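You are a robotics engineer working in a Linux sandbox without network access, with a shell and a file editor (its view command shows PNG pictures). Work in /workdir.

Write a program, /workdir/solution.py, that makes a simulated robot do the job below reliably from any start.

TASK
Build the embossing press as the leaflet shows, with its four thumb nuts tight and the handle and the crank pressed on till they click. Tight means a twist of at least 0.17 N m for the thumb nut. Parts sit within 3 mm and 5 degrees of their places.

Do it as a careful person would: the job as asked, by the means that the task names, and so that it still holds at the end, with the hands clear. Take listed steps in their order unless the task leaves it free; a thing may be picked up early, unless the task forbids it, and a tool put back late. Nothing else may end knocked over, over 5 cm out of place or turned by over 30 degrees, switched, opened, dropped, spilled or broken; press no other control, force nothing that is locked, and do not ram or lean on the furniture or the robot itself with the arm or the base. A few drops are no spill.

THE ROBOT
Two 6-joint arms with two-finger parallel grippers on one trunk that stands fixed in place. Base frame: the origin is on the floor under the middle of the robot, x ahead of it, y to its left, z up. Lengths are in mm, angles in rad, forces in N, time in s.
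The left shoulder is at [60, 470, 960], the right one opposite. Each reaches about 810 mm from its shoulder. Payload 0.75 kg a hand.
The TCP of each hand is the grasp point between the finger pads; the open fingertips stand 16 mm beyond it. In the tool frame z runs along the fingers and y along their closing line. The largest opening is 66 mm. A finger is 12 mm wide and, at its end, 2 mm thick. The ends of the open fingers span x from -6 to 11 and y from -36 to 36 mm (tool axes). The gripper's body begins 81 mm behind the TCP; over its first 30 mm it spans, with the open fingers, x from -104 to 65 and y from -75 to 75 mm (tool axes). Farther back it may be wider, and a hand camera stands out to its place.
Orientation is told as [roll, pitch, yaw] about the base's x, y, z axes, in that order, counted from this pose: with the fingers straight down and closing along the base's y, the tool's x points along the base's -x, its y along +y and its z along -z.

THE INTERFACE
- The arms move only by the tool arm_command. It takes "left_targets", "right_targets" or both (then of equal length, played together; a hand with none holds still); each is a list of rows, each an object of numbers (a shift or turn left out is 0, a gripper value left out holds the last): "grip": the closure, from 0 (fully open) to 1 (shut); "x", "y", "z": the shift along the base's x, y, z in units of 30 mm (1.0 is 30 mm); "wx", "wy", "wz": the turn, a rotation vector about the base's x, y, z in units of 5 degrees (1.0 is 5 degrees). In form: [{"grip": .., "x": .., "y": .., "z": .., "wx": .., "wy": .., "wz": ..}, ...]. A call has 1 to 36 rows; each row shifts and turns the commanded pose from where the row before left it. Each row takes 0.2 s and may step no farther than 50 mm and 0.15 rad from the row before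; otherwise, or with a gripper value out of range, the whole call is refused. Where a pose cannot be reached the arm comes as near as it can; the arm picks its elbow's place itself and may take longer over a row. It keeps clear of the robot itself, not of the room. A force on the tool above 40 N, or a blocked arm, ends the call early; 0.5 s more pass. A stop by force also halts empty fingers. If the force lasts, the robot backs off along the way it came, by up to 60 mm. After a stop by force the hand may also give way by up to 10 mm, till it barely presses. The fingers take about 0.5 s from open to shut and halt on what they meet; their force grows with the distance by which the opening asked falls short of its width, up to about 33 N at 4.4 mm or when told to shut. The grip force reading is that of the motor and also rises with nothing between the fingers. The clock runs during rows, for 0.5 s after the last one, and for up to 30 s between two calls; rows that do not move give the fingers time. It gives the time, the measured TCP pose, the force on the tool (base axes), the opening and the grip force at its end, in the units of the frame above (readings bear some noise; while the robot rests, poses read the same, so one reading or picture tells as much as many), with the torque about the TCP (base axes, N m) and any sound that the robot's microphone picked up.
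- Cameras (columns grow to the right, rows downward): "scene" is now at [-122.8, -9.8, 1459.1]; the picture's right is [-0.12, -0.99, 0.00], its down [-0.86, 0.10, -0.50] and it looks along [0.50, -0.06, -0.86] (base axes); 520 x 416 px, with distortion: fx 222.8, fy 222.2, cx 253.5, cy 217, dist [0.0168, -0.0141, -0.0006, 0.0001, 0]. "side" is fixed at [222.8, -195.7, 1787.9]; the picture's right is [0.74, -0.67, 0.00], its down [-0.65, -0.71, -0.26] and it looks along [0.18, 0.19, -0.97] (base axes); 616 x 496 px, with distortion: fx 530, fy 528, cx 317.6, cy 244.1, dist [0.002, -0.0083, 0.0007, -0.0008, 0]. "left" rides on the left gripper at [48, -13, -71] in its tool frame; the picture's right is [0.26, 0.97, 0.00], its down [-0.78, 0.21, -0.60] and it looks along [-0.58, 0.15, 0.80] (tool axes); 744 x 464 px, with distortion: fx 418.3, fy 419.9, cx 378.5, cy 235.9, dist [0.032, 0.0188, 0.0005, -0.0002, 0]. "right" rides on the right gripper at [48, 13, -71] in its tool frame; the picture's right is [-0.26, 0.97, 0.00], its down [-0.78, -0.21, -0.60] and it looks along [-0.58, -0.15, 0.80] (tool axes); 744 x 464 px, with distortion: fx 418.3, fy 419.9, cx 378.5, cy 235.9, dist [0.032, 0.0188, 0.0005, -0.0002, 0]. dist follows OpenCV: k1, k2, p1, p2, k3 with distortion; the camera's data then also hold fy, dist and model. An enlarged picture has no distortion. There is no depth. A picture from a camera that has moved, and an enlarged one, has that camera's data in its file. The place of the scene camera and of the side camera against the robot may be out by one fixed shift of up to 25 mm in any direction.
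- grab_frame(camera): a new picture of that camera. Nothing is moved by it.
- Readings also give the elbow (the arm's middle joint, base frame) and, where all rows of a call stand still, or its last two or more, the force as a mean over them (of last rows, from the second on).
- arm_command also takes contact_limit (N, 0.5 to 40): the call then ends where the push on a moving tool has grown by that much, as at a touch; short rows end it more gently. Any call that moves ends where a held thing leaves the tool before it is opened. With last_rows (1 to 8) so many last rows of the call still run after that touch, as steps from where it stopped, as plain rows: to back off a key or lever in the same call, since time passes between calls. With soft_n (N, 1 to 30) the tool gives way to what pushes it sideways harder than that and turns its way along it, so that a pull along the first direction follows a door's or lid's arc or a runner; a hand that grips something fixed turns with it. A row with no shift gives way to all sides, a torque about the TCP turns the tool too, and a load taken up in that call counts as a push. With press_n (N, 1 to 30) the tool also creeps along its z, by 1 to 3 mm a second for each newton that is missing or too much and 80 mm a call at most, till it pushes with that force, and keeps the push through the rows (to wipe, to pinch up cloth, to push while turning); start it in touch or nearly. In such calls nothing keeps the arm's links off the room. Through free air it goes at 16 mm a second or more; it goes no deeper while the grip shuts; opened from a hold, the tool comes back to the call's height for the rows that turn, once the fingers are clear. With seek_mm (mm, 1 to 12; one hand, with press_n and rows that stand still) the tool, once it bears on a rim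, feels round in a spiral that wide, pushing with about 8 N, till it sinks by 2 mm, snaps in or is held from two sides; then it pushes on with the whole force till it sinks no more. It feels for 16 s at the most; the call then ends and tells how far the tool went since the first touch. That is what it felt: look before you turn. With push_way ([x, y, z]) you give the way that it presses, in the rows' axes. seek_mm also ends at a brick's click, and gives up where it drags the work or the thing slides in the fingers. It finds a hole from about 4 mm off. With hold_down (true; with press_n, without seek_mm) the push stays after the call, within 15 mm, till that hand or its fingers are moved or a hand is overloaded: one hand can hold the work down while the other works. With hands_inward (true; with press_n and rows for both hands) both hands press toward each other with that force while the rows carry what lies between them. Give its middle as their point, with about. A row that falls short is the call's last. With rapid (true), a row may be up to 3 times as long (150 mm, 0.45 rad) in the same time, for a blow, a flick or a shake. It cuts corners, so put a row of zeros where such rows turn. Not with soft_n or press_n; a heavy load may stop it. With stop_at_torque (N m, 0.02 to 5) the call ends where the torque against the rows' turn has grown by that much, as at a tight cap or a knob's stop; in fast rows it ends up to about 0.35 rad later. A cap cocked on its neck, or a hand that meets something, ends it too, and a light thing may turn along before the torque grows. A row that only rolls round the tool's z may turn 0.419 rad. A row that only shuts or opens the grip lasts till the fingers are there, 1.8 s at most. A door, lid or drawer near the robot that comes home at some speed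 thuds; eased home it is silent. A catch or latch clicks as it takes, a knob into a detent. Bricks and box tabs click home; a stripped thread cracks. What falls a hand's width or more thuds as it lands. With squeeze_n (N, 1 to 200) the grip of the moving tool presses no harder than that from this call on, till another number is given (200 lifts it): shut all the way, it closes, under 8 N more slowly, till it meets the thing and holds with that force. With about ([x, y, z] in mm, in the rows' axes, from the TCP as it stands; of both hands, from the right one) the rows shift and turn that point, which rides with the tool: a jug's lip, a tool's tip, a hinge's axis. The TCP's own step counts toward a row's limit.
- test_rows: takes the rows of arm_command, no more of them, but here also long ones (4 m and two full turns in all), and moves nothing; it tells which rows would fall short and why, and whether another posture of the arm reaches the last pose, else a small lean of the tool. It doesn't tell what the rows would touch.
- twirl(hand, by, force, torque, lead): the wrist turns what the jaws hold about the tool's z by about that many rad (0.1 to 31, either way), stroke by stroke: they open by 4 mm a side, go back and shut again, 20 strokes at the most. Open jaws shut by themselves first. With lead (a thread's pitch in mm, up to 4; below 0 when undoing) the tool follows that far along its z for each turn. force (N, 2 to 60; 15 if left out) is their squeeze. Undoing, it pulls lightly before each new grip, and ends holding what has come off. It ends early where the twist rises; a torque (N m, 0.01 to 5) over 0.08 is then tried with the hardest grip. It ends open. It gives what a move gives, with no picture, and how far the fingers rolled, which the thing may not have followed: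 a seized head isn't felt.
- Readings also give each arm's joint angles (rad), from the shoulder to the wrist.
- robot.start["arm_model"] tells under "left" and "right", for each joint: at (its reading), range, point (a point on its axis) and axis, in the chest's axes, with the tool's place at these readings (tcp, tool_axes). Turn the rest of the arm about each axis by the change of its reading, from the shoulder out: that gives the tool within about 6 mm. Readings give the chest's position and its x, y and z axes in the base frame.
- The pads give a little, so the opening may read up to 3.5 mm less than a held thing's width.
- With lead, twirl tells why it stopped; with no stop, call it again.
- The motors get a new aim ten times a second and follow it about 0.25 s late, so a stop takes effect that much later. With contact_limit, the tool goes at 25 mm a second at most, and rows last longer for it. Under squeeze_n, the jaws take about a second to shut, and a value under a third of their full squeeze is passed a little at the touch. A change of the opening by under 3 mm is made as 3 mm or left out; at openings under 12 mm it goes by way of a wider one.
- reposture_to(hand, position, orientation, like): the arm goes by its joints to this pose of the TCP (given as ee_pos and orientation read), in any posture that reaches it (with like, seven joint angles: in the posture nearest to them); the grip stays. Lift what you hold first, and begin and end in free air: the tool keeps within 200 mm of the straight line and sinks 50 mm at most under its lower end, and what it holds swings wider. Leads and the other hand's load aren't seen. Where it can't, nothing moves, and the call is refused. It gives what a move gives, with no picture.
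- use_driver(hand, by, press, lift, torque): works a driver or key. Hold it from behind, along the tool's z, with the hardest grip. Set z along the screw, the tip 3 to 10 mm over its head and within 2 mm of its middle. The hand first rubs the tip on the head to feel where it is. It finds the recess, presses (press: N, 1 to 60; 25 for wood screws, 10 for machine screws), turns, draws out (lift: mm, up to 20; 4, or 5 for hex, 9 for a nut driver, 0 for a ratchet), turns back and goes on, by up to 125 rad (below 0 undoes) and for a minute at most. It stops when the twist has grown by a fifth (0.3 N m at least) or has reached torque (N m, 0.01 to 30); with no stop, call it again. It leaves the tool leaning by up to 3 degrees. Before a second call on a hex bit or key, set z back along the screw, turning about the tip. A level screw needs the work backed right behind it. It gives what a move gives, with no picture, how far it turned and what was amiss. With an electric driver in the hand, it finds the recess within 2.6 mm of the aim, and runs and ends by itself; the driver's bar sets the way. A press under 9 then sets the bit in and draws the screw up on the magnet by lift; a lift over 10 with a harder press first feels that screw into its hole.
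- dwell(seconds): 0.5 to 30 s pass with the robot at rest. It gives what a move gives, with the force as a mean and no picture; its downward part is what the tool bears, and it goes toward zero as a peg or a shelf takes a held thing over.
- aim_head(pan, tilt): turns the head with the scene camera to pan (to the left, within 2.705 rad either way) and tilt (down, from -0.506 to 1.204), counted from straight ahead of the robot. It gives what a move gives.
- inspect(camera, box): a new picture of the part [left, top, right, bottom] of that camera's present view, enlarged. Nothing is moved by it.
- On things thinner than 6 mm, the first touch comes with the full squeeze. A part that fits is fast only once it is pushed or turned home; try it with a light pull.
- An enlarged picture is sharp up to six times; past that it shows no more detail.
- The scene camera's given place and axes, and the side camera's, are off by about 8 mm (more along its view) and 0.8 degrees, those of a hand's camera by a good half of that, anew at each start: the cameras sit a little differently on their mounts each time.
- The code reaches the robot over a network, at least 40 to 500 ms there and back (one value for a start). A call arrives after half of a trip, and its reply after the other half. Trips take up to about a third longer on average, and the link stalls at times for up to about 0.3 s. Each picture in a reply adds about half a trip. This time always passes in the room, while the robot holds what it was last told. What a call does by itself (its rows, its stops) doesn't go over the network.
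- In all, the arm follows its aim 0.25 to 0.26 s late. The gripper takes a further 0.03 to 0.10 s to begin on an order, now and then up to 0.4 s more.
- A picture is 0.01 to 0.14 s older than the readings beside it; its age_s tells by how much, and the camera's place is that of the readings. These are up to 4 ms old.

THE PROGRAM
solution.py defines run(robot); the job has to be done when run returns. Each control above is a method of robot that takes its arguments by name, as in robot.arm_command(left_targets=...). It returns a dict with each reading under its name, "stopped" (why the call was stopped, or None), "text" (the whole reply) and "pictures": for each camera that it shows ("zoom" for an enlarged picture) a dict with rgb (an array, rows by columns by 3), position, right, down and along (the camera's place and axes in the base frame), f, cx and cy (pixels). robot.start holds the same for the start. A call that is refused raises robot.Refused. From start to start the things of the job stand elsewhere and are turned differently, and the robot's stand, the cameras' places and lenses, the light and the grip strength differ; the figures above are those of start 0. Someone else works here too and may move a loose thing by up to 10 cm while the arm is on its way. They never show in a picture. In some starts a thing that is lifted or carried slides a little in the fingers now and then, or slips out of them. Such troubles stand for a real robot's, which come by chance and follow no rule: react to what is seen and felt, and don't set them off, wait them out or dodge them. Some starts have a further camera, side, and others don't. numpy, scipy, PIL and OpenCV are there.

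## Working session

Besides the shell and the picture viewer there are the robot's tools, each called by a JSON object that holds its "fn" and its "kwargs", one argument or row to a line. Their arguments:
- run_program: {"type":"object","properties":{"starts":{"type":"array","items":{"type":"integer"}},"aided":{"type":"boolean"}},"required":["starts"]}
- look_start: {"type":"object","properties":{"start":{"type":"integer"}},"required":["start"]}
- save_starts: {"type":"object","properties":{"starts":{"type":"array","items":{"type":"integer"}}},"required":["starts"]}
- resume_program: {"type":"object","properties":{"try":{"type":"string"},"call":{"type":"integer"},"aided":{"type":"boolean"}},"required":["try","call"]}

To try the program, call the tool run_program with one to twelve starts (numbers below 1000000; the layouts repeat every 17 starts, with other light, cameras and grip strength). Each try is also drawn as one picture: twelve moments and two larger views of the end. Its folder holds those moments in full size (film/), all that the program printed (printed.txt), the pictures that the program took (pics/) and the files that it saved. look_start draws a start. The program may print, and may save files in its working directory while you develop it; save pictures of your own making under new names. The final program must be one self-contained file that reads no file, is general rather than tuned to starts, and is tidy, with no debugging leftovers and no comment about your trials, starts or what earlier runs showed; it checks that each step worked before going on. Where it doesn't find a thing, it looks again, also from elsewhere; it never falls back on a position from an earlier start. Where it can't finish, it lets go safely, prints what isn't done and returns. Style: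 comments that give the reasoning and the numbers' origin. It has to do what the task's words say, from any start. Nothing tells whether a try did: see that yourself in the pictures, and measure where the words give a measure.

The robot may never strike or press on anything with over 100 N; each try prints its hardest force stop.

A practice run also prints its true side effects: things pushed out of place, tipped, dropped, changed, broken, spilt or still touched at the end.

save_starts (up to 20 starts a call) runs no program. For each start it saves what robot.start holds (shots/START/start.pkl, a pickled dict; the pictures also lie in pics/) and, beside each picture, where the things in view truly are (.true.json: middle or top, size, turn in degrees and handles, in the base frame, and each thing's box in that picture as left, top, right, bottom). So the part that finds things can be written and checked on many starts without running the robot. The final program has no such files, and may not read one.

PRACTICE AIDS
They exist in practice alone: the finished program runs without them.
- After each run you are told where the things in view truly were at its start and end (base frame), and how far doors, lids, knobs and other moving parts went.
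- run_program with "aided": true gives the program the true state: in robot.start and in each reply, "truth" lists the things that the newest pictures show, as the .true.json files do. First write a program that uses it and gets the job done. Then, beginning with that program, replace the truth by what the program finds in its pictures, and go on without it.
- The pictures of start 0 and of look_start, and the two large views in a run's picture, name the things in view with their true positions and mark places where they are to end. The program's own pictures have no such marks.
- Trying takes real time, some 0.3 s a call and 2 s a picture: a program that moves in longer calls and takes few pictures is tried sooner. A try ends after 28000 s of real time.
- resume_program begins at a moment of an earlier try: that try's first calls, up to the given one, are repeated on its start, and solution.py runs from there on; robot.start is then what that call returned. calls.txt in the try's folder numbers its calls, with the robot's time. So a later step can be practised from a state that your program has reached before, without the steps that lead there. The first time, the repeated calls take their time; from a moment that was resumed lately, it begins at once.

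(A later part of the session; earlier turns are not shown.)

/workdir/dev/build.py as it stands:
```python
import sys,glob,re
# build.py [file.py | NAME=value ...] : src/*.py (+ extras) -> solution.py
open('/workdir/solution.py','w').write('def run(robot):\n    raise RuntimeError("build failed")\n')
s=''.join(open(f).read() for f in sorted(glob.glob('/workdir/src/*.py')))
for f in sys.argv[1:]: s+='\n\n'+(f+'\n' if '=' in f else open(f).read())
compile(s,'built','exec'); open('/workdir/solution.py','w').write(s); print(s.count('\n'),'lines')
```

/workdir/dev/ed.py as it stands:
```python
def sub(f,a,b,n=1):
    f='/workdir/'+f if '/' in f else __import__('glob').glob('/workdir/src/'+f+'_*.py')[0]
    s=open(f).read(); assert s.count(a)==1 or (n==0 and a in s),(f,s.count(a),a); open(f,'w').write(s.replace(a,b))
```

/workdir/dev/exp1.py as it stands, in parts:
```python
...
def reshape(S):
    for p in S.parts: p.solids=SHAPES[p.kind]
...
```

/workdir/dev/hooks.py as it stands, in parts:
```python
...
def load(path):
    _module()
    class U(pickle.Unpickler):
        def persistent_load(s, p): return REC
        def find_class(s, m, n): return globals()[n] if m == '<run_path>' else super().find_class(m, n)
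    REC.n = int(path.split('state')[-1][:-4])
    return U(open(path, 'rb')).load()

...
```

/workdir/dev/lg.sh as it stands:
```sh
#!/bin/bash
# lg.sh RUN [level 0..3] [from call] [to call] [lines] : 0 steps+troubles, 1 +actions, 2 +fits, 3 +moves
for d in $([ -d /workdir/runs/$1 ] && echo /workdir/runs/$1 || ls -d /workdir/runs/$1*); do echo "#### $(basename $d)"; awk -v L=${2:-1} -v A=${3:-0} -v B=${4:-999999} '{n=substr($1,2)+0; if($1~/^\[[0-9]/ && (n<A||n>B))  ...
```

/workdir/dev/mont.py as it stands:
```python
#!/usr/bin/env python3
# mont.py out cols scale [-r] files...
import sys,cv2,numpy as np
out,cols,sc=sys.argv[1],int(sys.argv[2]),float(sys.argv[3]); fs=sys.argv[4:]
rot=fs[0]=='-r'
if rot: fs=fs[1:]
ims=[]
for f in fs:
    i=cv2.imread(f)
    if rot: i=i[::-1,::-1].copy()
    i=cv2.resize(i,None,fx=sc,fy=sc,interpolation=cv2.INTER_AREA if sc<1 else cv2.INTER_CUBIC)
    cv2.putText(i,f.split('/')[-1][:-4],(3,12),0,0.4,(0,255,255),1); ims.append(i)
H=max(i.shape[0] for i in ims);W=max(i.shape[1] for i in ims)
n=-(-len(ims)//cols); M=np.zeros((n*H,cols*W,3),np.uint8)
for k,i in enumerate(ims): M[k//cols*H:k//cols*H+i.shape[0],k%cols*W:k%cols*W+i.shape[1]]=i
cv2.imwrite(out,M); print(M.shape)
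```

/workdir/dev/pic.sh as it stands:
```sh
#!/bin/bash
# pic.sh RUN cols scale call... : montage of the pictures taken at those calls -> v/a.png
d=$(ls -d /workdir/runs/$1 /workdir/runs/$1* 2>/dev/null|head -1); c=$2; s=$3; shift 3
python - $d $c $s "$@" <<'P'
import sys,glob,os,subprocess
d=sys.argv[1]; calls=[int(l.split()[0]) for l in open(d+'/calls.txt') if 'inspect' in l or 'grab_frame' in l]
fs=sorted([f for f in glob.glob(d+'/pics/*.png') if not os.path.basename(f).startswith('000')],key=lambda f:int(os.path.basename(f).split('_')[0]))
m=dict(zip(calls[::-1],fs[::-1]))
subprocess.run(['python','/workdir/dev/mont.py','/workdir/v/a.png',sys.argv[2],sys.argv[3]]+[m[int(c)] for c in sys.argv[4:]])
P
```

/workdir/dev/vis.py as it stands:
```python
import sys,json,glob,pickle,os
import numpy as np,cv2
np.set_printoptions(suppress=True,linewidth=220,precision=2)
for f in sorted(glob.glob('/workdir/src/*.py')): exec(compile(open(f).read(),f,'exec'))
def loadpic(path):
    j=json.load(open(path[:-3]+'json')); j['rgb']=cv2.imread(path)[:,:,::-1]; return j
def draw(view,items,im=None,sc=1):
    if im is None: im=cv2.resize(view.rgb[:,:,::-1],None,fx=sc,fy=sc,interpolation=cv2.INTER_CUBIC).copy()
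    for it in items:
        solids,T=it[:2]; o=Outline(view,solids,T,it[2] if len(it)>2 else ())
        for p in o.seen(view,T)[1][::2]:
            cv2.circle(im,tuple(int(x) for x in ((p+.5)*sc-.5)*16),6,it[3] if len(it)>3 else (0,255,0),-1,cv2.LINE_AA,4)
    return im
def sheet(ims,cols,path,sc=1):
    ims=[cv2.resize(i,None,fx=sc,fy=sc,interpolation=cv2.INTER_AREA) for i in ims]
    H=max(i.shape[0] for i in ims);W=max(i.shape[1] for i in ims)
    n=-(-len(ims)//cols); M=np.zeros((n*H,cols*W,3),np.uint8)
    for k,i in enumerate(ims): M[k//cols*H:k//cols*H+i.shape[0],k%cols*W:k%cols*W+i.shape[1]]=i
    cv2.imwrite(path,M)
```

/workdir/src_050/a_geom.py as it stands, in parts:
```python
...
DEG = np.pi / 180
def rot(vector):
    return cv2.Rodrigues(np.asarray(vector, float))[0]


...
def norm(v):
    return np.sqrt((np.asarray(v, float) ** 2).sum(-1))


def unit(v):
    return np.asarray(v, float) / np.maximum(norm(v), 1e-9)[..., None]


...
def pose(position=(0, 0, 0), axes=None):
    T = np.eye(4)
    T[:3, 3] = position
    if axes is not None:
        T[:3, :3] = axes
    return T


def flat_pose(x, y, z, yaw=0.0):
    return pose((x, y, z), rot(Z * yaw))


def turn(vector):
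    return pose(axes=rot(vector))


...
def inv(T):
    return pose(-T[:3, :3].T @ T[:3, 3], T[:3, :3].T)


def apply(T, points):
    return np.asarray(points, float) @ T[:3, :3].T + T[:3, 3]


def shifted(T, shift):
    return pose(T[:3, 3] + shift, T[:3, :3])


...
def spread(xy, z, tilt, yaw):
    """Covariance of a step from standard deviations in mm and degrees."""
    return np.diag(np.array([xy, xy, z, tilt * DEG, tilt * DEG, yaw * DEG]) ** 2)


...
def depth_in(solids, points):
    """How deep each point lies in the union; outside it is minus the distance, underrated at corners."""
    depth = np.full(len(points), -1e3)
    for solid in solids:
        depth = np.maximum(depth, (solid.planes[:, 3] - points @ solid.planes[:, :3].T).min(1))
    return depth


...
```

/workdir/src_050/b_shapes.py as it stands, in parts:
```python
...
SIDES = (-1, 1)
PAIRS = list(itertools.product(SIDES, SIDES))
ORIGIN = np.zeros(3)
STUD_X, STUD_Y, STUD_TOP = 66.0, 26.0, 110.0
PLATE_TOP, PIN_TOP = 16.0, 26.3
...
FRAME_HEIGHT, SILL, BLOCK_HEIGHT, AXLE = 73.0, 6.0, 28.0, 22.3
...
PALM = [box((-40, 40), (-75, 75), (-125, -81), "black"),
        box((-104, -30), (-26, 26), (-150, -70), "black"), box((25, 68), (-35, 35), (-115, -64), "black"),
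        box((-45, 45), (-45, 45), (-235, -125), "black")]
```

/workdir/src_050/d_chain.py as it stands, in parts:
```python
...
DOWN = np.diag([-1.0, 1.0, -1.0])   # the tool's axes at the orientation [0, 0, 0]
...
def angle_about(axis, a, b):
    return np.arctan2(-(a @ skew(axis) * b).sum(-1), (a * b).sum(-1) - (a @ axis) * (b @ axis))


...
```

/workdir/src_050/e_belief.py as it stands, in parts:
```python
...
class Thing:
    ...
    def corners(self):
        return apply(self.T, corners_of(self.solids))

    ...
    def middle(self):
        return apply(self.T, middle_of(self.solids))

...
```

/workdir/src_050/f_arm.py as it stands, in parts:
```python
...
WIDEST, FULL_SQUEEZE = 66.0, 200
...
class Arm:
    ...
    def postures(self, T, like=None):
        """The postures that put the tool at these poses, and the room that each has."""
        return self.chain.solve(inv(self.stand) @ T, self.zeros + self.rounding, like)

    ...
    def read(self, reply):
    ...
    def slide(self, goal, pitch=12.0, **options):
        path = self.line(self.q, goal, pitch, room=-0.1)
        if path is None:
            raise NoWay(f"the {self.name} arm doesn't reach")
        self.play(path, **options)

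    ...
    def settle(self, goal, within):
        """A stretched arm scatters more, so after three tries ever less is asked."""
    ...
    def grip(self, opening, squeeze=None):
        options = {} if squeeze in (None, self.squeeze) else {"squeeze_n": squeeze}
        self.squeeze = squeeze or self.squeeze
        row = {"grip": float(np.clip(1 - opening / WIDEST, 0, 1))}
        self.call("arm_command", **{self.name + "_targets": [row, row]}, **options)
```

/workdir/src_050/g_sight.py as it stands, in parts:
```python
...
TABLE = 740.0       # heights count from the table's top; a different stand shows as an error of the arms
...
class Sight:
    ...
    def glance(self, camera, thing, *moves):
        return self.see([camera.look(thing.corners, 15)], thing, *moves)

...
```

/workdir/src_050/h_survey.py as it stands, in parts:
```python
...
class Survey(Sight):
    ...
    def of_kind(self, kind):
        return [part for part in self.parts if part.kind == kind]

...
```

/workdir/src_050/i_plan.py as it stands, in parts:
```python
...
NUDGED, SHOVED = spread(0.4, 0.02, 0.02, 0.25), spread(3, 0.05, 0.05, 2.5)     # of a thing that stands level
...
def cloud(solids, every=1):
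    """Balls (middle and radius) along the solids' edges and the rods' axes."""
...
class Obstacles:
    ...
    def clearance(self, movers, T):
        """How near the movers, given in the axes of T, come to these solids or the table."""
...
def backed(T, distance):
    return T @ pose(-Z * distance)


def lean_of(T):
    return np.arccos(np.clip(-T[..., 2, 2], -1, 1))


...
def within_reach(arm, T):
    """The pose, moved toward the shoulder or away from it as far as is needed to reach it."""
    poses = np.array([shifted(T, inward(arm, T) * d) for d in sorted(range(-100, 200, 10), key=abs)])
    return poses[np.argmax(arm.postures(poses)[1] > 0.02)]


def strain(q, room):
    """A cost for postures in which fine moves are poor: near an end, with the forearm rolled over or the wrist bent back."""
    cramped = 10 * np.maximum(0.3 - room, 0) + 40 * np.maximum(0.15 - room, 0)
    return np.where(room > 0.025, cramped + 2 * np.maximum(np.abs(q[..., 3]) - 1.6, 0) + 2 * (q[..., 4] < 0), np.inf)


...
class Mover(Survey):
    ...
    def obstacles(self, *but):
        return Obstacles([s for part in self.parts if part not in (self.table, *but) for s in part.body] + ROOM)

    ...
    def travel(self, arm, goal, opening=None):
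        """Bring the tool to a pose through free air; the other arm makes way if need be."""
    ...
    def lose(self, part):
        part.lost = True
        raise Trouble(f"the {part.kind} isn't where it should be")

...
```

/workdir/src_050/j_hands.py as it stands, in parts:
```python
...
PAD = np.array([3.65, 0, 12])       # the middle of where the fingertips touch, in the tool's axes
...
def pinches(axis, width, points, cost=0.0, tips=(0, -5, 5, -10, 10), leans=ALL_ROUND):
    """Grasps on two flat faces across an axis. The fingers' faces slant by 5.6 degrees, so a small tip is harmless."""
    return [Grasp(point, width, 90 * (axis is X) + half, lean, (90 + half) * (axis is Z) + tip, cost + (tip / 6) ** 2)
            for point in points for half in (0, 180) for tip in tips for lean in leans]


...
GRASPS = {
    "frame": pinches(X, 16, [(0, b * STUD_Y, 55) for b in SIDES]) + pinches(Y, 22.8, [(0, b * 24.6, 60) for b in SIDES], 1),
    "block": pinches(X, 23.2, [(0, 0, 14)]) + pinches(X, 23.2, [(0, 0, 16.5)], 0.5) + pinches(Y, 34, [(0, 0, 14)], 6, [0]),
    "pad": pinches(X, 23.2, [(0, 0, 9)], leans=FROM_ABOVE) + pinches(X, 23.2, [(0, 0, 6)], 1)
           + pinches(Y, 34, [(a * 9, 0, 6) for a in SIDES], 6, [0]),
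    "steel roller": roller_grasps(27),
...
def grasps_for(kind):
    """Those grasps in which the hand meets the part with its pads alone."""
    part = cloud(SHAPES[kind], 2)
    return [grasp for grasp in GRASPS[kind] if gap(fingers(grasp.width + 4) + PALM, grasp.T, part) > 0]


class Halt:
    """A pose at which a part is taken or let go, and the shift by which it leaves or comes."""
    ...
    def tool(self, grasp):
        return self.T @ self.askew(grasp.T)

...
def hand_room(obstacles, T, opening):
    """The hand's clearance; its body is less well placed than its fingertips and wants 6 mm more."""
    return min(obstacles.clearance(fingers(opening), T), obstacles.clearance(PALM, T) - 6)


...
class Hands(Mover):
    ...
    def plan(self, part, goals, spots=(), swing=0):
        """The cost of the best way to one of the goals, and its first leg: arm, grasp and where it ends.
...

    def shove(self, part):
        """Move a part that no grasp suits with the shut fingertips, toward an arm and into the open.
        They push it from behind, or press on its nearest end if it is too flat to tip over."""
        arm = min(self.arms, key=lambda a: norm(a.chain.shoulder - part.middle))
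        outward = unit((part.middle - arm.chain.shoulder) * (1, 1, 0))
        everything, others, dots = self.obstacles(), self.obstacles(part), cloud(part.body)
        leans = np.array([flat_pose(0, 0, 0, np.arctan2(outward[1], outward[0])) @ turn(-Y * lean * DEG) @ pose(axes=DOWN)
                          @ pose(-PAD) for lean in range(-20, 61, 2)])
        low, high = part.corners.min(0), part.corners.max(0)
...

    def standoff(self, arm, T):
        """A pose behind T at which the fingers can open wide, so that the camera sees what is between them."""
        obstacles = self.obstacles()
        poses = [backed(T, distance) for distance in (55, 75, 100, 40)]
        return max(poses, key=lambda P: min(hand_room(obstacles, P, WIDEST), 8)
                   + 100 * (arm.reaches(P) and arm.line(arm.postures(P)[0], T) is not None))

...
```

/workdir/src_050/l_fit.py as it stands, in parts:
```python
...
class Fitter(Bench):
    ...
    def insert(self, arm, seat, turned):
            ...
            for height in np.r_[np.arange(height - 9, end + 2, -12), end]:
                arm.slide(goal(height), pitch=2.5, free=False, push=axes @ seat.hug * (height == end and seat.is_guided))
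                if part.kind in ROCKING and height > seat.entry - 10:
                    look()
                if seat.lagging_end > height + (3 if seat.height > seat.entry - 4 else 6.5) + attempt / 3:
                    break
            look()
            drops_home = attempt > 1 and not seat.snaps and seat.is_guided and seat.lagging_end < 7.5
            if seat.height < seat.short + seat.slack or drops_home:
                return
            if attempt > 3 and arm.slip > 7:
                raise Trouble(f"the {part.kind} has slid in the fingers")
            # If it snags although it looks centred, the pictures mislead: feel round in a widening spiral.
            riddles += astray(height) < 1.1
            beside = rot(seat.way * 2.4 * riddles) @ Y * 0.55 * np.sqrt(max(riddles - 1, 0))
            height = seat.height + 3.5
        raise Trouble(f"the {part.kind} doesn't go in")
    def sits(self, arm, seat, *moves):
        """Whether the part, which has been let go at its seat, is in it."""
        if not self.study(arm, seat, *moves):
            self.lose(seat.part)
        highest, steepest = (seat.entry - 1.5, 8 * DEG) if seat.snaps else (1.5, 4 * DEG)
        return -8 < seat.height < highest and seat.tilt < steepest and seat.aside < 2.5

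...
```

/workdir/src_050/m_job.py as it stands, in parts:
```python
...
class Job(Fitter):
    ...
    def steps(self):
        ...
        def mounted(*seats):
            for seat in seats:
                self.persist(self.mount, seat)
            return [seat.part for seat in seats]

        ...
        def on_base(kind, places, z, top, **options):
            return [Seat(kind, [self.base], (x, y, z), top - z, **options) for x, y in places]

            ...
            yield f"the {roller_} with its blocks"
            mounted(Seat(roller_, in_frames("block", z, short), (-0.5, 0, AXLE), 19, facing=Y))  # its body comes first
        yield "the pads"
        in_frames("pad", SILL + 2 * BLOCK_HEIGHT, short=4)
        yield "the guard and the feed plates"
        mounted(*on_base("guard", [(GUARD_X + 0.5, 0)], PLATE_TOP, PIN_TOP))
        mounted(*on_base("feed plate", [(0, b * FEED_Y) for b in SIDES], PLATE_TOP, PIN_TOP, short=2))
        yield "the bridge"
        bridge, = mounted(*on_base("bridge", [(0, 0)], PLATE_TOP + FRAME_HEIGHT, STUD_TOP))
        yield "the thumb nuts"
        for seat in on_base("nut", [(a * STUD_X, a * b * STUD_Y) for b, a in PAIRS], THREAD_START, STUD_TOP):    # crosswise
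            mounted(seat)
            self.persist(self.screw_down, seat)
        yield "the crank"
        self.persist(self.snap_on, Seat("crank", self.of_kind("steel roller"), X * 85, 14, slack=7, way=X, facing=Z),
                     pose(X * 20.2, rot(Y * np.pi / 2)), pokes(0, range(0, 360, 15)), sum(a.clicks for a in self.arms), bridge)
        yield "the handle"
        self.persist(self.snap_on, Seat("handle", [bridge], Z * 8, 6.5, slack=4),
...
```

```bash
cd /workdir && python - <<'E'
exec(open('dev/ed.py').read())
sub('l','if seat.height < seat.short + seat.slack or drops_home:','if seat.lagging_end < seat.short + seat.slack or drops_home:')
sub('l','return -8 < seat.height < highest and','return -8 < seat.lagging_end < highest and')
sub('m','''        bridge, = mounted(*on_base("bridge", [(0, 0)], PLATE_TOP + FRAME_HEIGHT, STUD_TOP))
''','''        # Within its play it can come down on the guard, which is 3 mm taller than the frames; so it is kept away from that.
        bridge, = mounted(*on_base("bridge", [(0, 0)], PLATE_TOP + FRAME_HEIGHT, STUD_TOP, slack=1.7, hug=1.8 * X))
''')
E
dev/lg.sh 053_start1014 3 1945 1995 60 | cut -c1-130
```

```text
#### 053_start1014
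[1945 3273s] mv l 1 free [-0.2 0.1 1.5 0 0.1 -0] F[-3 2 -1] w0.0 tw -0.01
[1946 3274s] mv l 4 [-0.3 0.4 1.2 -0.1 -0 0] F[-4 5 2] w0.0 tw 0.02
[1947 3275s] mv l 1 [-0 -0 -8] [-0.3 0.3 2.1 0.1 -0.1 0] F[-5 6 10] w0.0 tw -0.00
[1948 3276s] mv l 1 [-0 -0.1 -15] [-0.2 0.4 2.1 0 -0.1 0] F[-2 4 21] w0.0 tw -0.02
[1949 3277s] mv l 1 [-0.1 -0.1 -22] [-0.2 0.6 2.1 -0.2 0.1 0.1] F[4 -5 29] w0.0 tw -0.06
[1949 3277s] press crank right lean 54
[1949 3277s] LACK 3 right
[1951 3291s] mv r 59 free [-0.1 -4.2 -4.2 -0.7 0.1 -0.2] F[-1 -2 2] w66.0 tw -0.02
[1952 3291s] fit r base q 0.90 n 115 d [2.1 -0.9 -0.3 0 -0 -0.2]
[1952 3291s] fit r crank q 0.87 n 100 d [-0.1 -0.5 0 0.5 -0 -0.1]
[1954 3295s] mv r 6 free [-0.2 0.3 -0.3 -0 0.3 0.2] F[-1 -2 2] w0.0 tw -0.00
[1955 3296s] mv r 1 free [0.5 0.3 -0.4 0.1 0.3 -0] F[-1 -3 2] w0.0 tw 0.05
[1956 3298s] mv r 3 [-0.4 0.2 -0.8 -0.2 0.1 0.1] F[-3 -4 1] w0.0 tw 0.00
[1957 3299s] mv r 1 [2.6 1.4 0.2] [-1.4 0.8 0.6 -0.1 -0.3 0.1] F[-6 -4 1] w0.0 tw -0.06
[1958 3300s] mv r 1 [5.2 2.9 0.5] [-1.1 0.5 0.8 -0.2 -0.4 0] F[-8 -5 -1] w0.0 tw -0.01
[1959 3301s] ! heard: snap
[1959 3301s] mv r 1 [7.9 4.3 0.7] [0.6 0.1 1.5 0.2 -0.5 -0.3] F[-10 -6 -0] w0.0 tw 0.06
[1960 3302s] mv r 1 [-1.1 1.2 0.6 0.3 -0.1 0] F[0 -0 0] w0.0 tw -0.03
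[1961 3304s] mv r 7 [-0.4 0.1 -0.7 -0 -0.1 -0.1] F[2 3 -4] w0.0 tw 0.02
[1963 3307s] mv l 1 [-0.1 -0.1 0 -0.1 -0.2 -0] F[5 -6 3] w0.0 tw -0.04
[1964 3310s] mv l 10 [-0.3 -0.4 -1.9 0 0.1 -0.2] F[1 -1 -2] w0.0 tw 0.01
[1965 3312s] == STEP 26 snap_on handle cpu 237
[1965 3312s] shove handle22 [764.8 217.1 746.5]
[1966 3320s] mv l 17 free [-1.3 2.8 1.4 -0 0 0.3] F[1 -1 2] w65.5 tw -0.00
[1967 3320s] fit l handle q 0.50 n 130 d [2.3 -1.3 -6.6 1.1 0.6 0.1]
[1967 3320s] fit l handle q 0.83 n 135 d [-2.4 0 -0.1 4.3 -5.6 -1.4]
[1969 3325s] mv l 9 free [1.4 0.6 1 0.2 0 -0.2] F[-8 3 1] w0.0 tw -0.03
[1970 3327s] mv l 4 [-0 -0 -4] [-2.5 0.8 -4.4 0.2 0.9 0.4] F[-8 4 6] w0.0 tw 0.04
[1971 3330s] mv l 14 [-0 -0 -4] [-1.7 4.1 -5.3 0.4 0.9 0.4] F[6 -2 0] w0.0 tw -0.03
[1972 3332s] mv l 6 free [-2 -0.7 -5.4 0.2 0.6 0] F[5 -3 -2] w22.0 tw 0.02
[1972 3332s] !! there is no way to take the handle @ snap_on>mount>fetch
[1973 3333s] mv l 1 [-0.2 -0 -0.2 -0 0 -0] F[-0 0 -0] w22.0 tw -0.01
[1973 3333s] let_go left F[-0 0 -0] w22.0
[1974 3334s] mv l 1 [0.4 -0.2 0.4 0 -0.2 0.1] F[1 -1 -1] w22.0 tw 0.05
[1976 3338s] mv l 6 [0.1 1.6 -1.5 0.2 -0 0.3] F[6 -2 -2] w29.0 tw 0.04
[1977 3339s] mv l 3 free [0.6 0.2 -0.3 0.1 -0.2 -0.1] F[4 -2 -3] w29.0 tw -0.02
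[1979 3342s] mv r 1 [0.2 -0.4 -0.1 -0.1 -0 -0.1] F[0 -0 1] w65.8 tw -0.03
[1979 3342s] refind base0 [475.1 37.2 794.7]
[1980 3345s] mv l 14 free [-1.9 -0.9 2.6 -0.7 -0.6 -0.2] F[2 -1 1] w66.0 tw 0.02
[1981 3350s] mv r 19 free [-0.9 1.3 3.4 0.4 -0.4 0.5] F[0 -1 -2] w65.8 tw 0.02
[1982 3350s] fit s base q 0.69 n 131 d [0.1 -0.2 -0.1 0 0 -0.2]
[1982 3350s] found [475.1 37 794.7] up [0 -0 1]
[1982 3350s] refind handle22 [762.8 217.4 746.5]
[1983 3350s] fit s handle q 0.72 n 148 d [2.5 -2.7 4.1 -0.4 -0.4 0.8]
[1984 3350s] search handle ['1.70@[777 206]', '1.69@[777 206]', '1.70@[777 206]', '1.70@[777 206]', '1.69@[777 206]']
[1984 3350s] found [769.5 215.4 747] up [0 1 -0]
[1984 3350s] shove handle22 [769.5 215.4 747]
[1985 3359s] mv l 17 free [-1.8 -1.8 -3.2 0 0.3 -0.1] F[-4 2 1] w66.0 tw 0.02
[1986 3359s] fit l handle q 0.87 n 129 d [-0.4 1 -0.7 -0.5 0.3 -0.4]
[1988 3363s] mv l 8 free [1.2 1.1 -0 0 0.3 0] F[-6 3 1] w0.0 tw -0.06
[1989 3365s] mv l 4 [-0 -0 -4] [-5 3.9 -11 0.8 1.5 0.2] F[-10 4 5] w0.0 tw 0.04
[1990 3368s] mv l 13 [-0 -0 -4] [-7.8 -7 -11.4 0.6 1.6 -0.8] F[7 -4 -2] w0.0 tw -0.00
[1991 3370s] mv l 6 free [-0.1 0.6 -6.1 0.3 0.5 -0] F[7 -3 -3] w22.0 tw -0.02
[1991 3370s] !! there is no way to take the handle @ snap_on>mount>fetch
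[1992 3372s] mv l 1 [0.1 0.1 -0.3 -0 -0.1 0] F[-1 1 -1] w22.0 tw 0.01
[1992 3372s] let_go left F[-1 1 -1] w22.0
[1993 3372s] mv l 1 [0 0.1 0 0 -0 -0.1] F[-1 0 -0] w22.0 tw 0.05
[1995 3376s] mv l 5 [-0.8 0.1 -2.6 0.2 0.1 -0.1] F[7 -3 -2] w29.0 tw -0.02
```

```bash
cd /workdir && dev/pic.sh 053_start1014 2 0.9 1967 1984 1986 2059; dev/lg.sh 053_start1014 3 1995 2070 100 | grep "\-4\] \|found.*74[0-9]" | cut -c1-130
```

```text
(832, 1340, 3)
[2002 3384s] found [771.7 213.8 747] up [0 1 -0]
[2007 3399s] mv l 4 [-0 -0 -4] [-4.3 3.7 -10.3 0.8 1.5 0.3] F[-9 4 6] w0.0 tw -0.01
[2008 3402s] mv l 13 [-0 -0 -4] [-10.8 -15.8 -10.2 0.5 1.4 -1.3] F[6 -4 -1] w0.0 tw -0.02
[2014 3411s] mv l 4 free [-0.4 -0.2 -1 0.2 -0.2 -0] F[6 -2 -4] w29.0 tw -0.07
[2020 3417s] found [773.9 212.3 747] up [0 1 -0]
[2025 3432s] mv l 4 [-0 -0 -4] [-5.1 2.4 -10.9 0.3 1.7 0.2] F[-8 4 4] w0.0 tw -0.04
[2026 3435s] mv l 14 [-0 -0 -4] [-10.2 -14.7 -11.3 0.3 1.7 -1.1] F[6 -4 -2] w0.0 tw -0.01
[2039 3451s] found [776 211 747] up [0 1 -0]
[2044 3466s] mv l 4 [-0 -0 -4] [-5.6 3.1 -10.9 0.7 1.6 0.2] F[-11 5 5] w0.0 tw -0.02
[2045 3470s] mv l 14 [-0 -0 -4] [-11.1 -17.2 -11.1 0.3 1.5 -1.4] F[7 -4 -2] w0.0 tw 0.01
[2057 3485s] found [778 209.8 747] up [0 1 -0]
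[2062 3499s] mv l 4 [-0 -0 -4] [-4.6 1.1 -10.7 0.4 1.9 0.3] F[-8 3 4] w0.0 tw -0.02
[2063 3503s] mv l 14 [-0 -0 -4] [-10.9 -17.5 -10.7 0.3 1.8 -1.8] F[5 -6 -0] w0.0 tw -0.04
[2064 3505s] mv l 6 free [-0.1 0.5 -6 0.2 0.5 0] F[6 -2 -4] w22.0 tw 0.02
```

View /workdir/v/a.png

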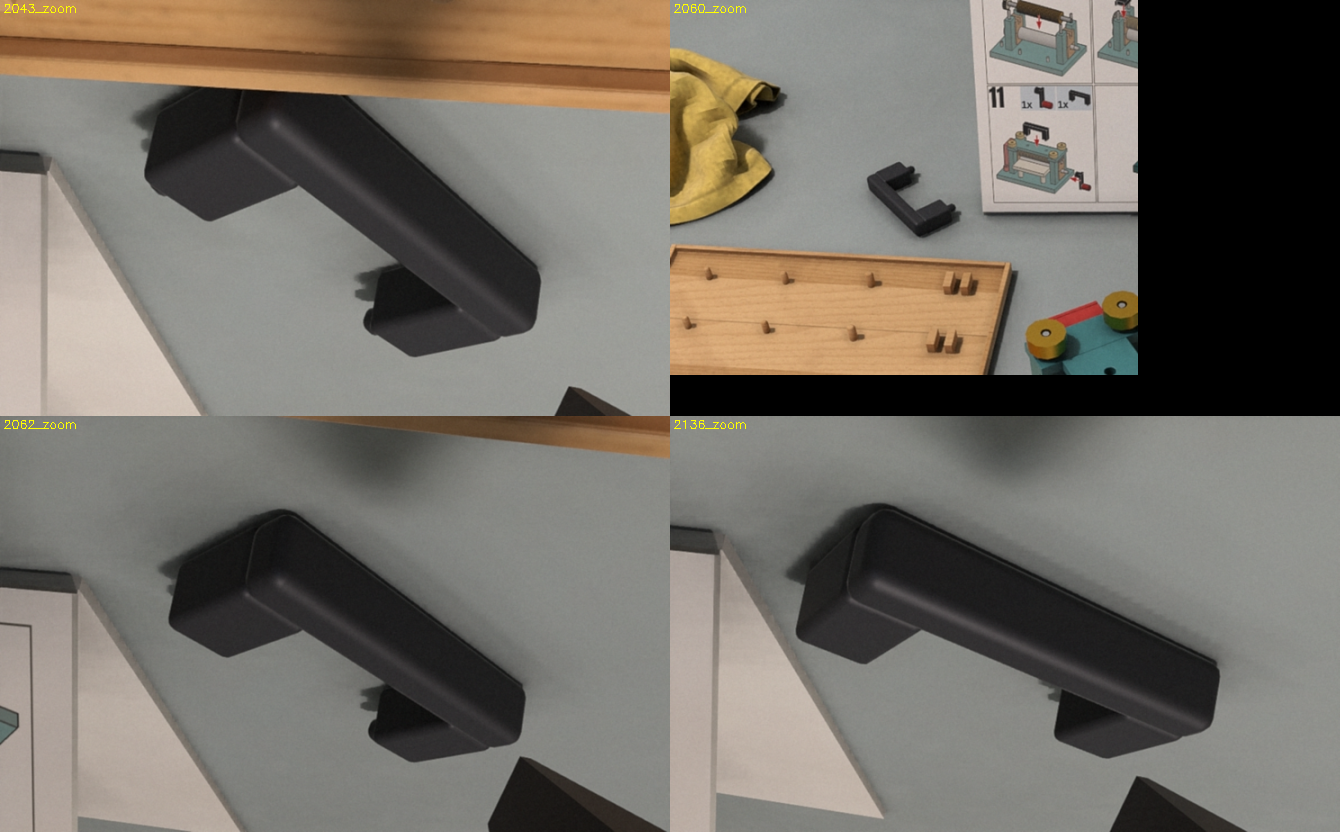

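```bash
cd /workdir && cat src/d_chain.py | sed -n 1,72p; sed -n 100,133p src/b_shapes.py; sed -n 64,70p src/b_shapes.py; cat /tmp/ld.py; ls runs/053_start1014/ | tr '\n' ' '
```

```text
# ----------------------------------------------------------------------------------------------
# Kinematics.
# ----------------------------------------------------------------------------------------------

MOVING = [0, 1, 3, 4, 5, 6]         # of the seven joints in the readings, the third is rigid
DOWN = np.diag([-1.0, 1.0, -1.0])   # the tool's axes at the orientation [0, 0, 0]


def spun(axis, angles, vectors):
    """Vectors turned about one axis, each by its angle."""
    along = (vectors @ axis)[..., None] * axis
    return along + (vectors - along) * np.cos(angles)[..., None] - vectors @ skew(axis) * np.sin(angles)[..., None]


def angle_about(axis, a, b):
    return np.arctan2(-(a @ skew(axis) * b).sum(-1), (a * b).sum(-1) - (a @ axis) * (b @ axis))


class Chain:
    """An arm as its model tells: a turntable, a shoulder, an elbow, and a wrist whose three axes meet."""

    def __init__(self, model, chest):
        self.at = np.array(model["at"])[MOVING]
        self.low, self.high = np.array(model["range"])[MOVING].T
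        self.points = np.array(model["point"])[MOVING] + chest
        self.axes = unit(np.array(model["axis"])[MOVING])
        u, _, vt = np.linalg.svd(np.array(model["tool_axes"]).T)
        self.tool = pose(np.array(model["tcp"]) + chest, u @ vt)
        self.shoulder, self.elbow, self.wrist = self.points[[1, 2, 4]]
        self.wrist_in_tool = apply(inv(self.tool), self.wrist)

    def links(self, q):
        """The tool's pose, and a point and the axis of each joint."""
        R, t, points, axes = np.eye(3), np.zeros(3), [], []
        for point, axis, angle in zip(self.points, self.axes, q - self.at):
            points.append(R @ point + t)
            axes.append(R @ axis)
            R = R @ rot(axis * angle)
            t = points[-1] - R @ point
        return pose(t, R) @ self.tool, np.array(points), np.array(axes)

    def pose(self, q):
        return self.links(q)[0]

    def jacobian(self, q):
        T, points, axes = self.links(q)
        return np.c_[np.cross(axes, T[:3, 3] - points), axes].T

    def solve(self, T, zeros, like=None):
        """The angles for one pose or many, with the elbow up and the forearm rolled like that posture's or else
        not right over; and the room (rad) that each has to a joint's end, a stretched elbow or a straight wrist."""
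        a = self.axes
        upper, fore = self.elbow - self.shoulder, self.wrist - self.elbow
        goal = T[..., :3, :3] @ self.wrist_in_tool + T[..., :3, 3] - self.shoulder
        cosine = (norm(goal) ** 2 - upper @ upper - fore @ fore) / (2 * norm(upper) * norm(fore))
        swing = angle_about(a[0], upper + fore, goal)
        bend = np.arccos(np.clip(cosine, -1, 1)) - angle_about(a[2], upper, fore)
        lift = angle_about(a[1], upper + spun(a[2], bend, fore), spun(a[0], -swing, goal))
        across, along = (spun(a[2], -bend, spun(a[1], -lift, spun(a[0], -swing, T[..., :3, :3] @ (axis @ self.tool[:3, :3]))))
                         for axis in a[4:])
        pitch = np.arccos(np.clip(along @ a[3], -1, 1)) - np.arccos(a[3] @ a[5])
        twist = angle_about(a[3], spun(a[4], pitch, a[5]), along)
        roll = angle_about(a[5], a[4], spun(a[4], -pitch, spun(a[3], -twist, across)))
        q = wrap(self.at + np.stack([swing, lift, bend, twist, pitch, roll], -1))
        keep = np.abs(q[..., 3:4]) < 2 if like is None else np.cos(q[..., 3:4] - like[3]) > 0
        q = np.where(keep, q, q * (1, 1, 1, 1, -1, 1) + (0, 0, 0, np.pi, 0, np.pi))
        straight, q = np.minimum(q[..., 2] - 0.2, np.abs(q[..., 4]) - 0.12), wrap(q - zeros)
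        tucked = 0.6 + 3 * np.sin(q[..., 0]) * np.sin(q[..., 1])    # the elbow may stand out 60 mm: a wall is near
        room = np.min([np.minimum(q - self.low, self.high - q).min(-1), straight, tucked], axis=0)
        return q, np.where(cosine < 1, room, -1)
def resting(kind, up, place, yaw):
    """The pose of a part that lies with that direction up, its middle over the place."""
    axis = np.cross(up, Z)
    R = rot(Z * yaw) @ rot((unit(axis) if axis.any() else X) * np.arccos(unit(up)[2]))
    corners = corners_of(SHAPES[kind]) @ R.T
    low, high = corners.min(0), corners.max(0)
    return pose(place - np.r_[(low + high)[:2] / 2, low[2]], R)


TIP = 16.0      # the fingertips stand this far beyond the TCP


def finger(side):
    """A shut finger in the tool's axes, as the hand camera shows it: a wedge, its knuckle and its foot."""
    wedge = [(-1.3, 0.1, TIP), (8.6, 0.1, TIP), (-1.3, 2.05, TIP), (8.6, 2.05, TIP),
             (-26.7, 7.1, -56.7), (23.5, 7.1, -56.4), (-26.7, 18.3, -56.7), (23.5, 32.4, -56.4)]
    knuckle = [(16.3 + 11.3 * np.cos(a), y, -50.5 + 11.3 * np.sin(a))
               for a in np.linspace(-0.9, 1.3, 6) for y in (6.7, 26.5)] + [(3, 6.7, -66), (3, 26.5, -66)]
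    foot = box((-30, 28), (side * 7, side * 35), (-81, -58), "black")
    return [hull(np.array(corners) * (1, side, 1), "black") for corners in (wedge, knuckle)] + [foot]


FINGERS = {side: finger(side) for side in SIDES}


@functools.cache
def fingers(opening):
    return [s for side in SIDES for s in placed(FINGERS[side], pose(Y * side * opening / 2))]


# The rest of a hand: the fingers' rail, the housings on both sides, and the wrist.
PALM = [box((-40, 40), (-75, 75), (-125, -81), "black"),
        box((-104, -30), (-26, 26), (-150, -70), "black"), box((25, 68), (-35, 35), (-115, -64), "black"),
        box((-45, 45), (-45, 45), (-235, -125), "black")]
    "handle": joined(
        box((-38.2, 38.2), (-7, 7), (21.3, 31), "black", 2.5),
        *[box((a * 22.2, a * 37.8), (-7, 7), (0, 23.3), "black", 1.2) for a in SIDES],
        *[rod(Z, (a * 30, 0, 0), (-6.5, 0), 2.8, "black", (0.3, 0)) for a in SIDES]),
    "crank": joined(
        rod(X, ORIGIN, (0, 14.2), 8, "black", bore=4.3),
        box((14.2, 20.2), (-7.8, 7.8), (-41, 8), "black", 2),
import os,sys,glob
os.chdir('/tmp')
exec(open('/workdir/dev/vis.py').read()); exec(open('/workdir/dev/hooks.py').read())
class B: start={}; Refused=Exception
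Rec(B)
calls.txt film film.png log.txt o pics printed.txt replies.pkl solution.py state1000.pkl state1037.pkl state1039.pkl state1049.pkl state1087.pkl state119.pkl state1415.pkl state1418.pkl state1427.pkl state1461.pkl state1568.pkl state159.pkl state1598.pkl state1707.pkl state1741.pkl state1854.pkl state1860.pkl state1873.pkl state1965.pkl state1972.pkl state1991.pkl state200.pkl state2009.pkl state2027.pkl state2046.pkl state2064.pkl state22.pkl state235.pkl state351.pkl state36.pkl state383.pkl state442.pkl state476.pkl state478.pkl state520.pkl state564.pkl state603.pkl state646.pkl state695.pkl state905.pkl state962.pkl 
```

```bash
cd /workdir && cat > /tmp/h1.py <<'E'
exec(open('/tmp/ld.py').read())
np.set_printoptions(precision=2,suppress=True,linewidth=160)
j=load('/workdir/runs/053_start1014/state1965.pkl')
arm=j.arms[0]; c=arm.chain
print('shoulder',c.shoulder,'upper',norm(c.elbow-c.shoulder),'fore',norm(c.wrist-c.elbow),'wrist_in_tool',c.wrist_in_tool)
print('low',c.low,'high',c.high,'at',c.at, 'angle', angle_about(c.axes[2],c.elbow-c.shoulder,c.wrist-c.elbow))
print('zeros',arm.zeros,arm.stand[:3,3])
h=j.of_kind('handle')[0]; print(h.T)
for name,p in dict(barA=(-38,0,26),barM=(0,0,26),barB=(38,0,26),postA=(-30,0,8),postB=(30,0,8)).items():
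    w=apply(h.T,np.array(p,float)); print(name,w,norm((w-c.shoulder)[:2]).round(1))
print('tray',j.trays[0].corners.min(0),j.trays[0].corners.max(0))
out=unit((h.middle-c.shoulder)*(1,1,0)); yaw=np.arctan2(out[1],out[0]); print('yaw',yaw/DEG)
ob=j.obstacles(h)
for roll in (0,90,180):
  for lean in (40,45,50,55,60,65):
    row=[]
    for d in np.arange(800,650,-1.):
        T=flat_pose(*(c.shoulder+d*out)[:2],TABLE+10,yaw)@turn(-Y*lean*DEG)@pose(axes=DOWN)@turn(Z*roll*DEG)@pose(-PAD)
        q,r=arm.postures(T)
        if r>-0.15 and not row: row.append(d)
        if r>0.025: row+= [d,q.round(2),round(ob.clearance(PALM,T),1)]; break
    print(roll,lean,row)
E
python /tmp/h1.py 2>&1 | sed 's/np.float64//g'
```

```text
shoulder [ 60.  470.1 960. ] upper 305.89449161434726 fore 299.99579997059965 wrist_in_tool [  -0.02   -0.01 -199.78]
low [-3.05 -1.82  0.03 -3.05 -1.83 -3.05] high [3.05 1.22 3.11 3.05 2.2  3.05] at [-0.9   0.03  1.49 -0.    1.65 -0.9 ] angle 1.2935508430059814
zeros [ 0.    0.01 -0.01  0.02 -0.01 -0.08] [ 8.71 -6.62  3.25]
[[ -0.8    0.1   -0.59 772.12]
 [ -0.59   0.09   0.8  207.27]
 [  0.14   0.99  -0.01 746.64]
 [  0.     0.     0.     1.  ]]
barA [786.98 250.49 741.09] 759.4
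barM [756.66 228.17 746.27] 737.5
barB [726.35 205.86 751.45] 716.8
postA [791.3  231.32 742.44] 769.3
postB [743.43 196.08 750.62] 736.3
tray [407.02 112.67 739.32] [718.3  374.16 752.74]
yaw -19.744226423985896
0 40 [(743.0), (725.0), array([ 0.34,  1.19,  0.72, -0.02,  0.55,  0.08]), (21.2)]
0 45 [(755.0), (735.0), array([ 0.34,  1.2 ,  0.75, -0.02,  0.42,  0.08]), (12.6)]
0 50 [(764.0), (742.0), array([ 0.34,  1.2 ,  0.8 , -0.02,  0.29,  0.08]), (3.9)]
0 55 [(772.0), (678.0), array([ 0.34,  0.96,  1.37, -0.01, -0.13,  0.07]), (-3.2)]
0 60 [(777.0), (718.0), array([ 0.34,  1.09,  1.16, -0.02, -0.13,  0.07]), (-7.7)]
0 65 [(780.0), (746.0), array([ 0.34,  1.19,  0.98, -0.02, -0.15,  0.07]), (-16.2)]
90 40 [(745.0), (727.0), array([ 0.35,  1.19,  0.73, -0.03,  0.54, -1.48]), 25.0]
90 45 [(757.0), (736.0), array([ 0.35,  1.19,  0.77, -0.04,  0.41, -1.48]), (17.0)]
90 50 [(766.0), (743.0), array([ 0.35,  1.19,  0.81, -0.04,  0.27, -1.47]), (6.6)]
90 55 [(773.0), (682.0), array([ 0.35,  0.98,  1.35,  0.03, -0.13, -1.54]), (-3.2)]
90 60 [(778.0), (721.0), array([ 0.35,  1.1 ,  1.14,  0.03, -0.13, -1.54]), (-8.5)]
90 65 [(780.0), (746.0), array([ 0.35,  1.2 ,  0.99,  0.02, -0.17, -1.53]), (-18.7)]
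180 40 [(748.0)]
180 45 [(759.0)]
180 50 [(768.0)]
180 55 [(774.0)]
180 60 [(779.0)]
180 65 [(780.0)]
```

```bash
cd /workdir && cat dev/vis.py | head -20; cat > /tmp/h2.py <<'E'
exec(open('/tmp/ld.py').read())
import time
np.set_printoptions(precision=1,suppress=True,linewidth=160)
base=list(GRASPS['handle'])
STEEP=np.array([a*(40+2.5*k)+b for a in SIDES for k in range(6) for b in (0,180)])
extra=pinches(X,15.6,[(a*30,4.5*b,z) for a,b in PAIRS for z in (4,7,10)],2,tips=(0,-7,7),leans=STEEP)
for name,G in (('old',base),('new',base+extra)):
  GRASPS['handle']=G; grasps_for.cache_clear(); print(name,len(G),len(grasps_for('handle')))
  for st in ('053_start1014/state1965','053_start1014/state1972','053_start1014/state1991','053_start1014/state2027','053_start1014/state2064'):
    j=load('/workdir/runs/'+st+'.pkl'); j.setbacks=0
    h=j.of_kind('handle')[0]
    spots=j.spots(h); out=[]
    for sw in (0,-15,15,-30,30,-45,45):
        c,arm,g,halt=Hands.plan.__wrapped__(j,h,spots,(),sw) if hasattr(Hands.plan,'__wrapped__') else j.plan(h,spots,(),sw)
        if c<np.inf:
            T=Halt(h.T,swing=sw).tool(g)
            out.append(f'sw{sw} c{c:.0f} pad{apply(g.T,PAD)} w{g.width} lean{lean_of(T)/DEG:.0f} room{hand_room(j.obstacles(),T,g.width+9+abs(sw)/2):.1f} r{arm.postures(T)[1]:.3f}')
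    print(st,h.middle,h.T[2,:3].round(2).tolist(),*out,sep='\n     ' if out else ' ')
E
python /tmp/h2.py 2>&1 | sed 's/np.float64//g'
```

```text
import sys,json,glob,pickle,os
import numpy as np,cv2
np.set_printoptions(suppress=True,linewidth=220,precision=2)
for f in sorted(glob.glob('/workdir/src/*.py')): exec(compile(open(f).read(),f,'exec'))
def loadpic(path):
    j=json.load(open(path[:-3]+'json')); j['rgb']=cv2.imread(path)[:,:,::-1]; return j
def draw(view,items,im=None,sc=1):
    if im is None: im=cv2.resize(view.rgb[:,:,::-1],None,fx=sc,fy=sc,interpolation=cv2.INTER_CUBIC).copy()
    for it in items:
        solids,T=it[:2]; o=Outline(view,solids,T,it[2] if len(it)>2 else ())
        for p in o.seen(view,T)[1][::2]:
            cv2.circle(im,tuple(int(x) for x in ((p+.5)*sc-.5)*16),6,it[3] if len(it)>3 else (0,255,0),-1,cv2.LINE_AA,4)
    return im
def sheet(ims,cols,path,sc=1):
    ims=[cv2.resize(i,None,fx=sc,fy=sc,interpolation=cv2.INTER_AREA) for i in ims]
    H=max(i.shape[0] for i in ims);W=max(i.shape[1] for i in ims)
    n=-(-len(ims)//cols); M=np.zeros((n*H,cols*W,3),np.uint8)
    for k,i in enumerate(ims): M[k//cols*H:k//cols*H+i.shape[0],k%cols*W:k%cols*W+i.shape[1]]=i
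    cv2.imwrite(path,M)
old 4586 2462
053_start1014/state1965 [764.8 217.1 746.5] [0.14, 0.99, -0.01]
053_start1014/state1972 [762.8 217.4 746.5] [0.01, 1.0, -0.01]
053_start1014/state1991 [769.5 215.5 747. ] [0.0, 1.0, -0.0]
053_start1014/state2027 [773.9 212.5 747. ] [0.0, 1.0, -0.0]
053_start1014/state2064 [777.9 210.  747. ] [0.0, 1.0, -0.0]
new 6314 3544
053_start1014/state1965 [764.8 217.1 746.5] [0.14, 0.99, -0.01]
053_start1014/state1972
     [762.8 217.4 746.5]
     [0.01, 1.0, -0.01]
     sw15 c33 pad[30.   4.5  4. ] w15.6 lean51 room-2.4 r0.038
053_start1014/state1991 [769.5 215.5 747. ] [0.0, 1.0, -0.0]
053_start1014/state2027 [773.9 212.5 747. ] [0.0, 1.0, -0.0]
053_start1014/state2064 [777.9 210.  747. ] [0.0, 1.0, -0.0]
```

```bash
cd /workdir && python - <<'E'
import re
s=open('src/j_hands.py').read()
a=s.index('    def shove(self, part):'); b=s.index('    def standoff(self')
new='''    def shoves(self, arm, part, others):
        """Ways to move a part with the shut fingertips, toward the arm and into the open: each with its cost, the
        fingers' force and the tool's first and last pose. They push it from behind or, if it is too flat to tip
        over, drag it by the middle of its nearest broad stretch."""
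        outward, dots = unit((part.middle - arm.chain.shoulder) * (1, 1, 0)), cloud(part.body)
        leans = np.array([flat_pose(0, 0, 0, np.arctan2(outward[1], outward[0])) @ turn(-Y * lean * DEG) @ pose(axes=DOWN)
                          @ pose(-PAD) for lean in range(-20, 61, 2)])
        low, high = part.corners.min(0), part.corners.max(0)
        core = np.mgrid[tuple(map(slice, low, high, [1.5] * 3))].reshape(3, -1).T
        depths = depth_in(part.body, core)
        broad = np.argmax(depths - 0.05 * core @ outward)
        for way, across in (rot(Z * angle * DEG).T[:2] for angle in range(0, 360, 15)):
            starts = [(core[broad] + (depths[broad] + 6) * Z, 80, 1.5 * way - 3 * Z)] * int(high[2] - low[2] < 26)
            for offset in range(-30, 31, 15):
                met = np.abs((dots[:, :3] - part.middle) @ across - offset) < dots[:, 3] + 4
                if met.sum() > 4:
                    behind = ((part.middle - dots[met, :3]) @ way + dots[met, 3]).max() + 14
                    start = np.r_[part.middle[:2], max(part.middle[2], low[2] + 8)] + offset * across - behind * way
                    starts.append((start, 55, ORIGIN))
            loss = 5 * way @ outward - 3 * others.clearance(part.solids, shifted(part.T, 40 * way + 2 * Z))
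            for start, length, force in starts:
                tools = np.array([pose(start), pose(start + length * way)])[:, None] @ leans
                costs = 0.3 * strain(*arm.postures(tools)).max(0) + 4 * lean_of(leans)
                yield costs.min() + loss + 2 * self.chance.random(), force, *tools[:, costs.argmin()]

    def shove(self, part):
        """Move a part that no grasp suits; it has to be found anew after that."""
        arm = min(self.arms, key=lambda a: norm(a.chain.shoulder - part.middle))
        everything, others = self.obstacles(), self.obstacles(part)
        for cost, force, start, goal in sorted(self.shoves(arm, part, others), key=lambda shove: shove[0]):
            over = pose(-2.5 * force * Z)
            if cost < np.inf and hand_room(everything, over @ start, 0) > 1 and all(
                    hand_room(others, T, 0) > 1 for T in np.linspace(start, goal, 5)):
                self.travel(arm, backed(start, 55), WIDEST)
                spot = apply(inv(part.T) @ start, PAD)
                part.misses += 1
                if not self.glance(arm.camera, part, NUDGED, spread(5, 3, 6, 8)) and part.misses <= 3:
                    self.lose(part)
                start, goal = [within_reach(arm, shifted(T, apply(part.T, spot) - apply(start, PAD))) for T in (start, goal)]
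                arm.grip(0)
                arm.slide(backed(over @ start, 10), pitch=5)
                arm.settle(over @ start, 1.5)
                part.lost, part.misses = True, 0
                arm.slide(start, pitch=2.5, free=False, push=force * Z)
                arm.slide(goal, pitch=4, free=False, push=force)
                return arm.slide(within_reach(arm, shifted(arm.T, 40 * Z)), pitch=6)

'''
open('src/j_hands.py','w').write(s[:a]+new+s[b:])
E
grep -n "shove" dev/*.py | head; sed -n '/RESUME/,+12p' dev/hooks.py | sed -n 1,60p | cut -c1-160
```

```text
dev/drops.py:27:_sh=Hands.shove
dev/drops.py:28:def shove(self,p): p.lost=False; _sh(self,p); note('SHOVE%d'%p.lost)
dev/drops.py:29:Hands.shove=shove
dev/hooks.py:106:_wrap(Hands, 'shove', lambda s, p: log(' shove', pid(s, p), p.middle))
RESUME = STOP = None; MAXSET = 4; SKIP = ()
class Stop(Exception): pass
def _persist(self, step, *a):
    k = self.count; self.count += 1
    seat = a[0] if a and isinstance(a[0], Seat) else None
    if k < self.done:
        if seat: seat.part = self.seated[k]
        return
    if STOP is not None and k >= STOP: save(self, k); raise Stop()
    if k in SKIP: return
    log('== STEP', k, step.__name__, seat and seat.kind, 'cpu %.0f' % time.process_time()); save(self, k)
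    for self.setbacks in range(MAXSET + 1):
        try:
        if RESUME:
            job = load(RESUME); Mover.survey = lambda s: None; job.recover()
        else:
            job = Job(robot); job.done, job.seated = 0, {}
        job.count = 0
        try:
            for doing in job.steps(): pass
            log('== DONE cpu %.0f' % time.process_time()); print('built')
        except Trouble as e: log('== FAILED', e); print('FAILED', doing, e)
        save(job, 'end'); job.finish()
    except Stop: pass
    except Exception as e: open('crash.txt', 'w').write(traceback.format_exc()); log('!! CRASH', repr(e)); print('CRASH')
```

```bash
cd /workdir && cat > /tmp/h3.py <<'E'
exec(open('/tmp/ld.py').read())
np.set_printoptions(precision=1,suppress=True,linewidth=160)
for st in ('053_start1014/state1965','053_start1014/state1972','053_start1014/state2064'):
    j=load('/workdir/runs/'+st+'.pkl'); h=j.of_kind('handle')[0]; arm=j.arms[0]
    e,o=j.obstacles(),j.obstacles(h)
    for cost,f,a,b in sorted(j.shoves(arm,h,o),key=lambda s:s[0])[:4]:
        print(round(cost,1),f,apply(a,PAD),apply(b,PAD),round(lean_of(a)/DEG),round(hand_room(e,pose(-2.5*f*Z)@a,0),1),round(min(hand_room(o,T,0) for T in np.linspace(a,b,5)),1))
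    print()
E
python /tmp/h3.py; python dev/build.py dev/hooks.py MAXSET=5 "RESUME='/workdir/runs/053_start1014/state1965.pkl'"; sed -n 1963,1967p runs/053_start1014/calls.txt | cut -c1-100
```

```text
12.6 [-1.5  0.  -3. ] [739.  202.3 763.5] [659.  202.3 763.5] 42 5.8 6.1
12.9 [-1.3  0.7 -3. ] [739.  202.3 763.5] [669.7 242.3 763.5] 42 5.8 7.0
13.8 [-1.1  1.1 -3. ] [739.  202.3 763.5] [682.4 258.8 763.5] 42 5.8 7.7
14.8 [-0.7  1.3 -3. ] [739.  202.3 763.5] [699.  271.6 763.5] 42 5.8 6.8

0.5 [ 0.   1.5 -3. ] [735.7 202.7 758.7] [735.7 282.7 758.7] 46 5.9 8.5
1.7 [0. 0. 0.] [723.  184.8 746.8] [737.3 237.9 746.8] 46 -2.6 -2.6
2.4 [ 0.4  1.4 -3. ] [735.7 202.7 758.7] [756.4 280.  758.7] 48 5.9 8.3
2.8 [0. 0. 0.] [735.3 172.5 746.8] [749.5 225.7 746.8] 50 -5.3 -5.3

0.4 [0. 0. 0.] [737.3 174.1 747.9] [751.5 227.2 747.9] 50 -4.2 -4.2
6.1 [-0.8 -1.3 -3. ] [756.4 187.4 760.1] [716.4 118.2 760.1] 56 5.1 -8.4
11.1 [-1.1  1.1 -3. ] [756.4 187.4 760.1] [699.8 244.  760.1] 56 5.1 -2.7
13.6 [-1.1 -1.1 -3. ] [756.4 187.4 760.1] [699.8 130.9 760.1] 56 5.1 -5.6

2806 lines
1963 3307.2 s arm_command
1964 3310.0 s arm_command
1965 3311.6 s arm_command
1966 3319.8 s arm_command
1967 3320.0 s inspect
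```

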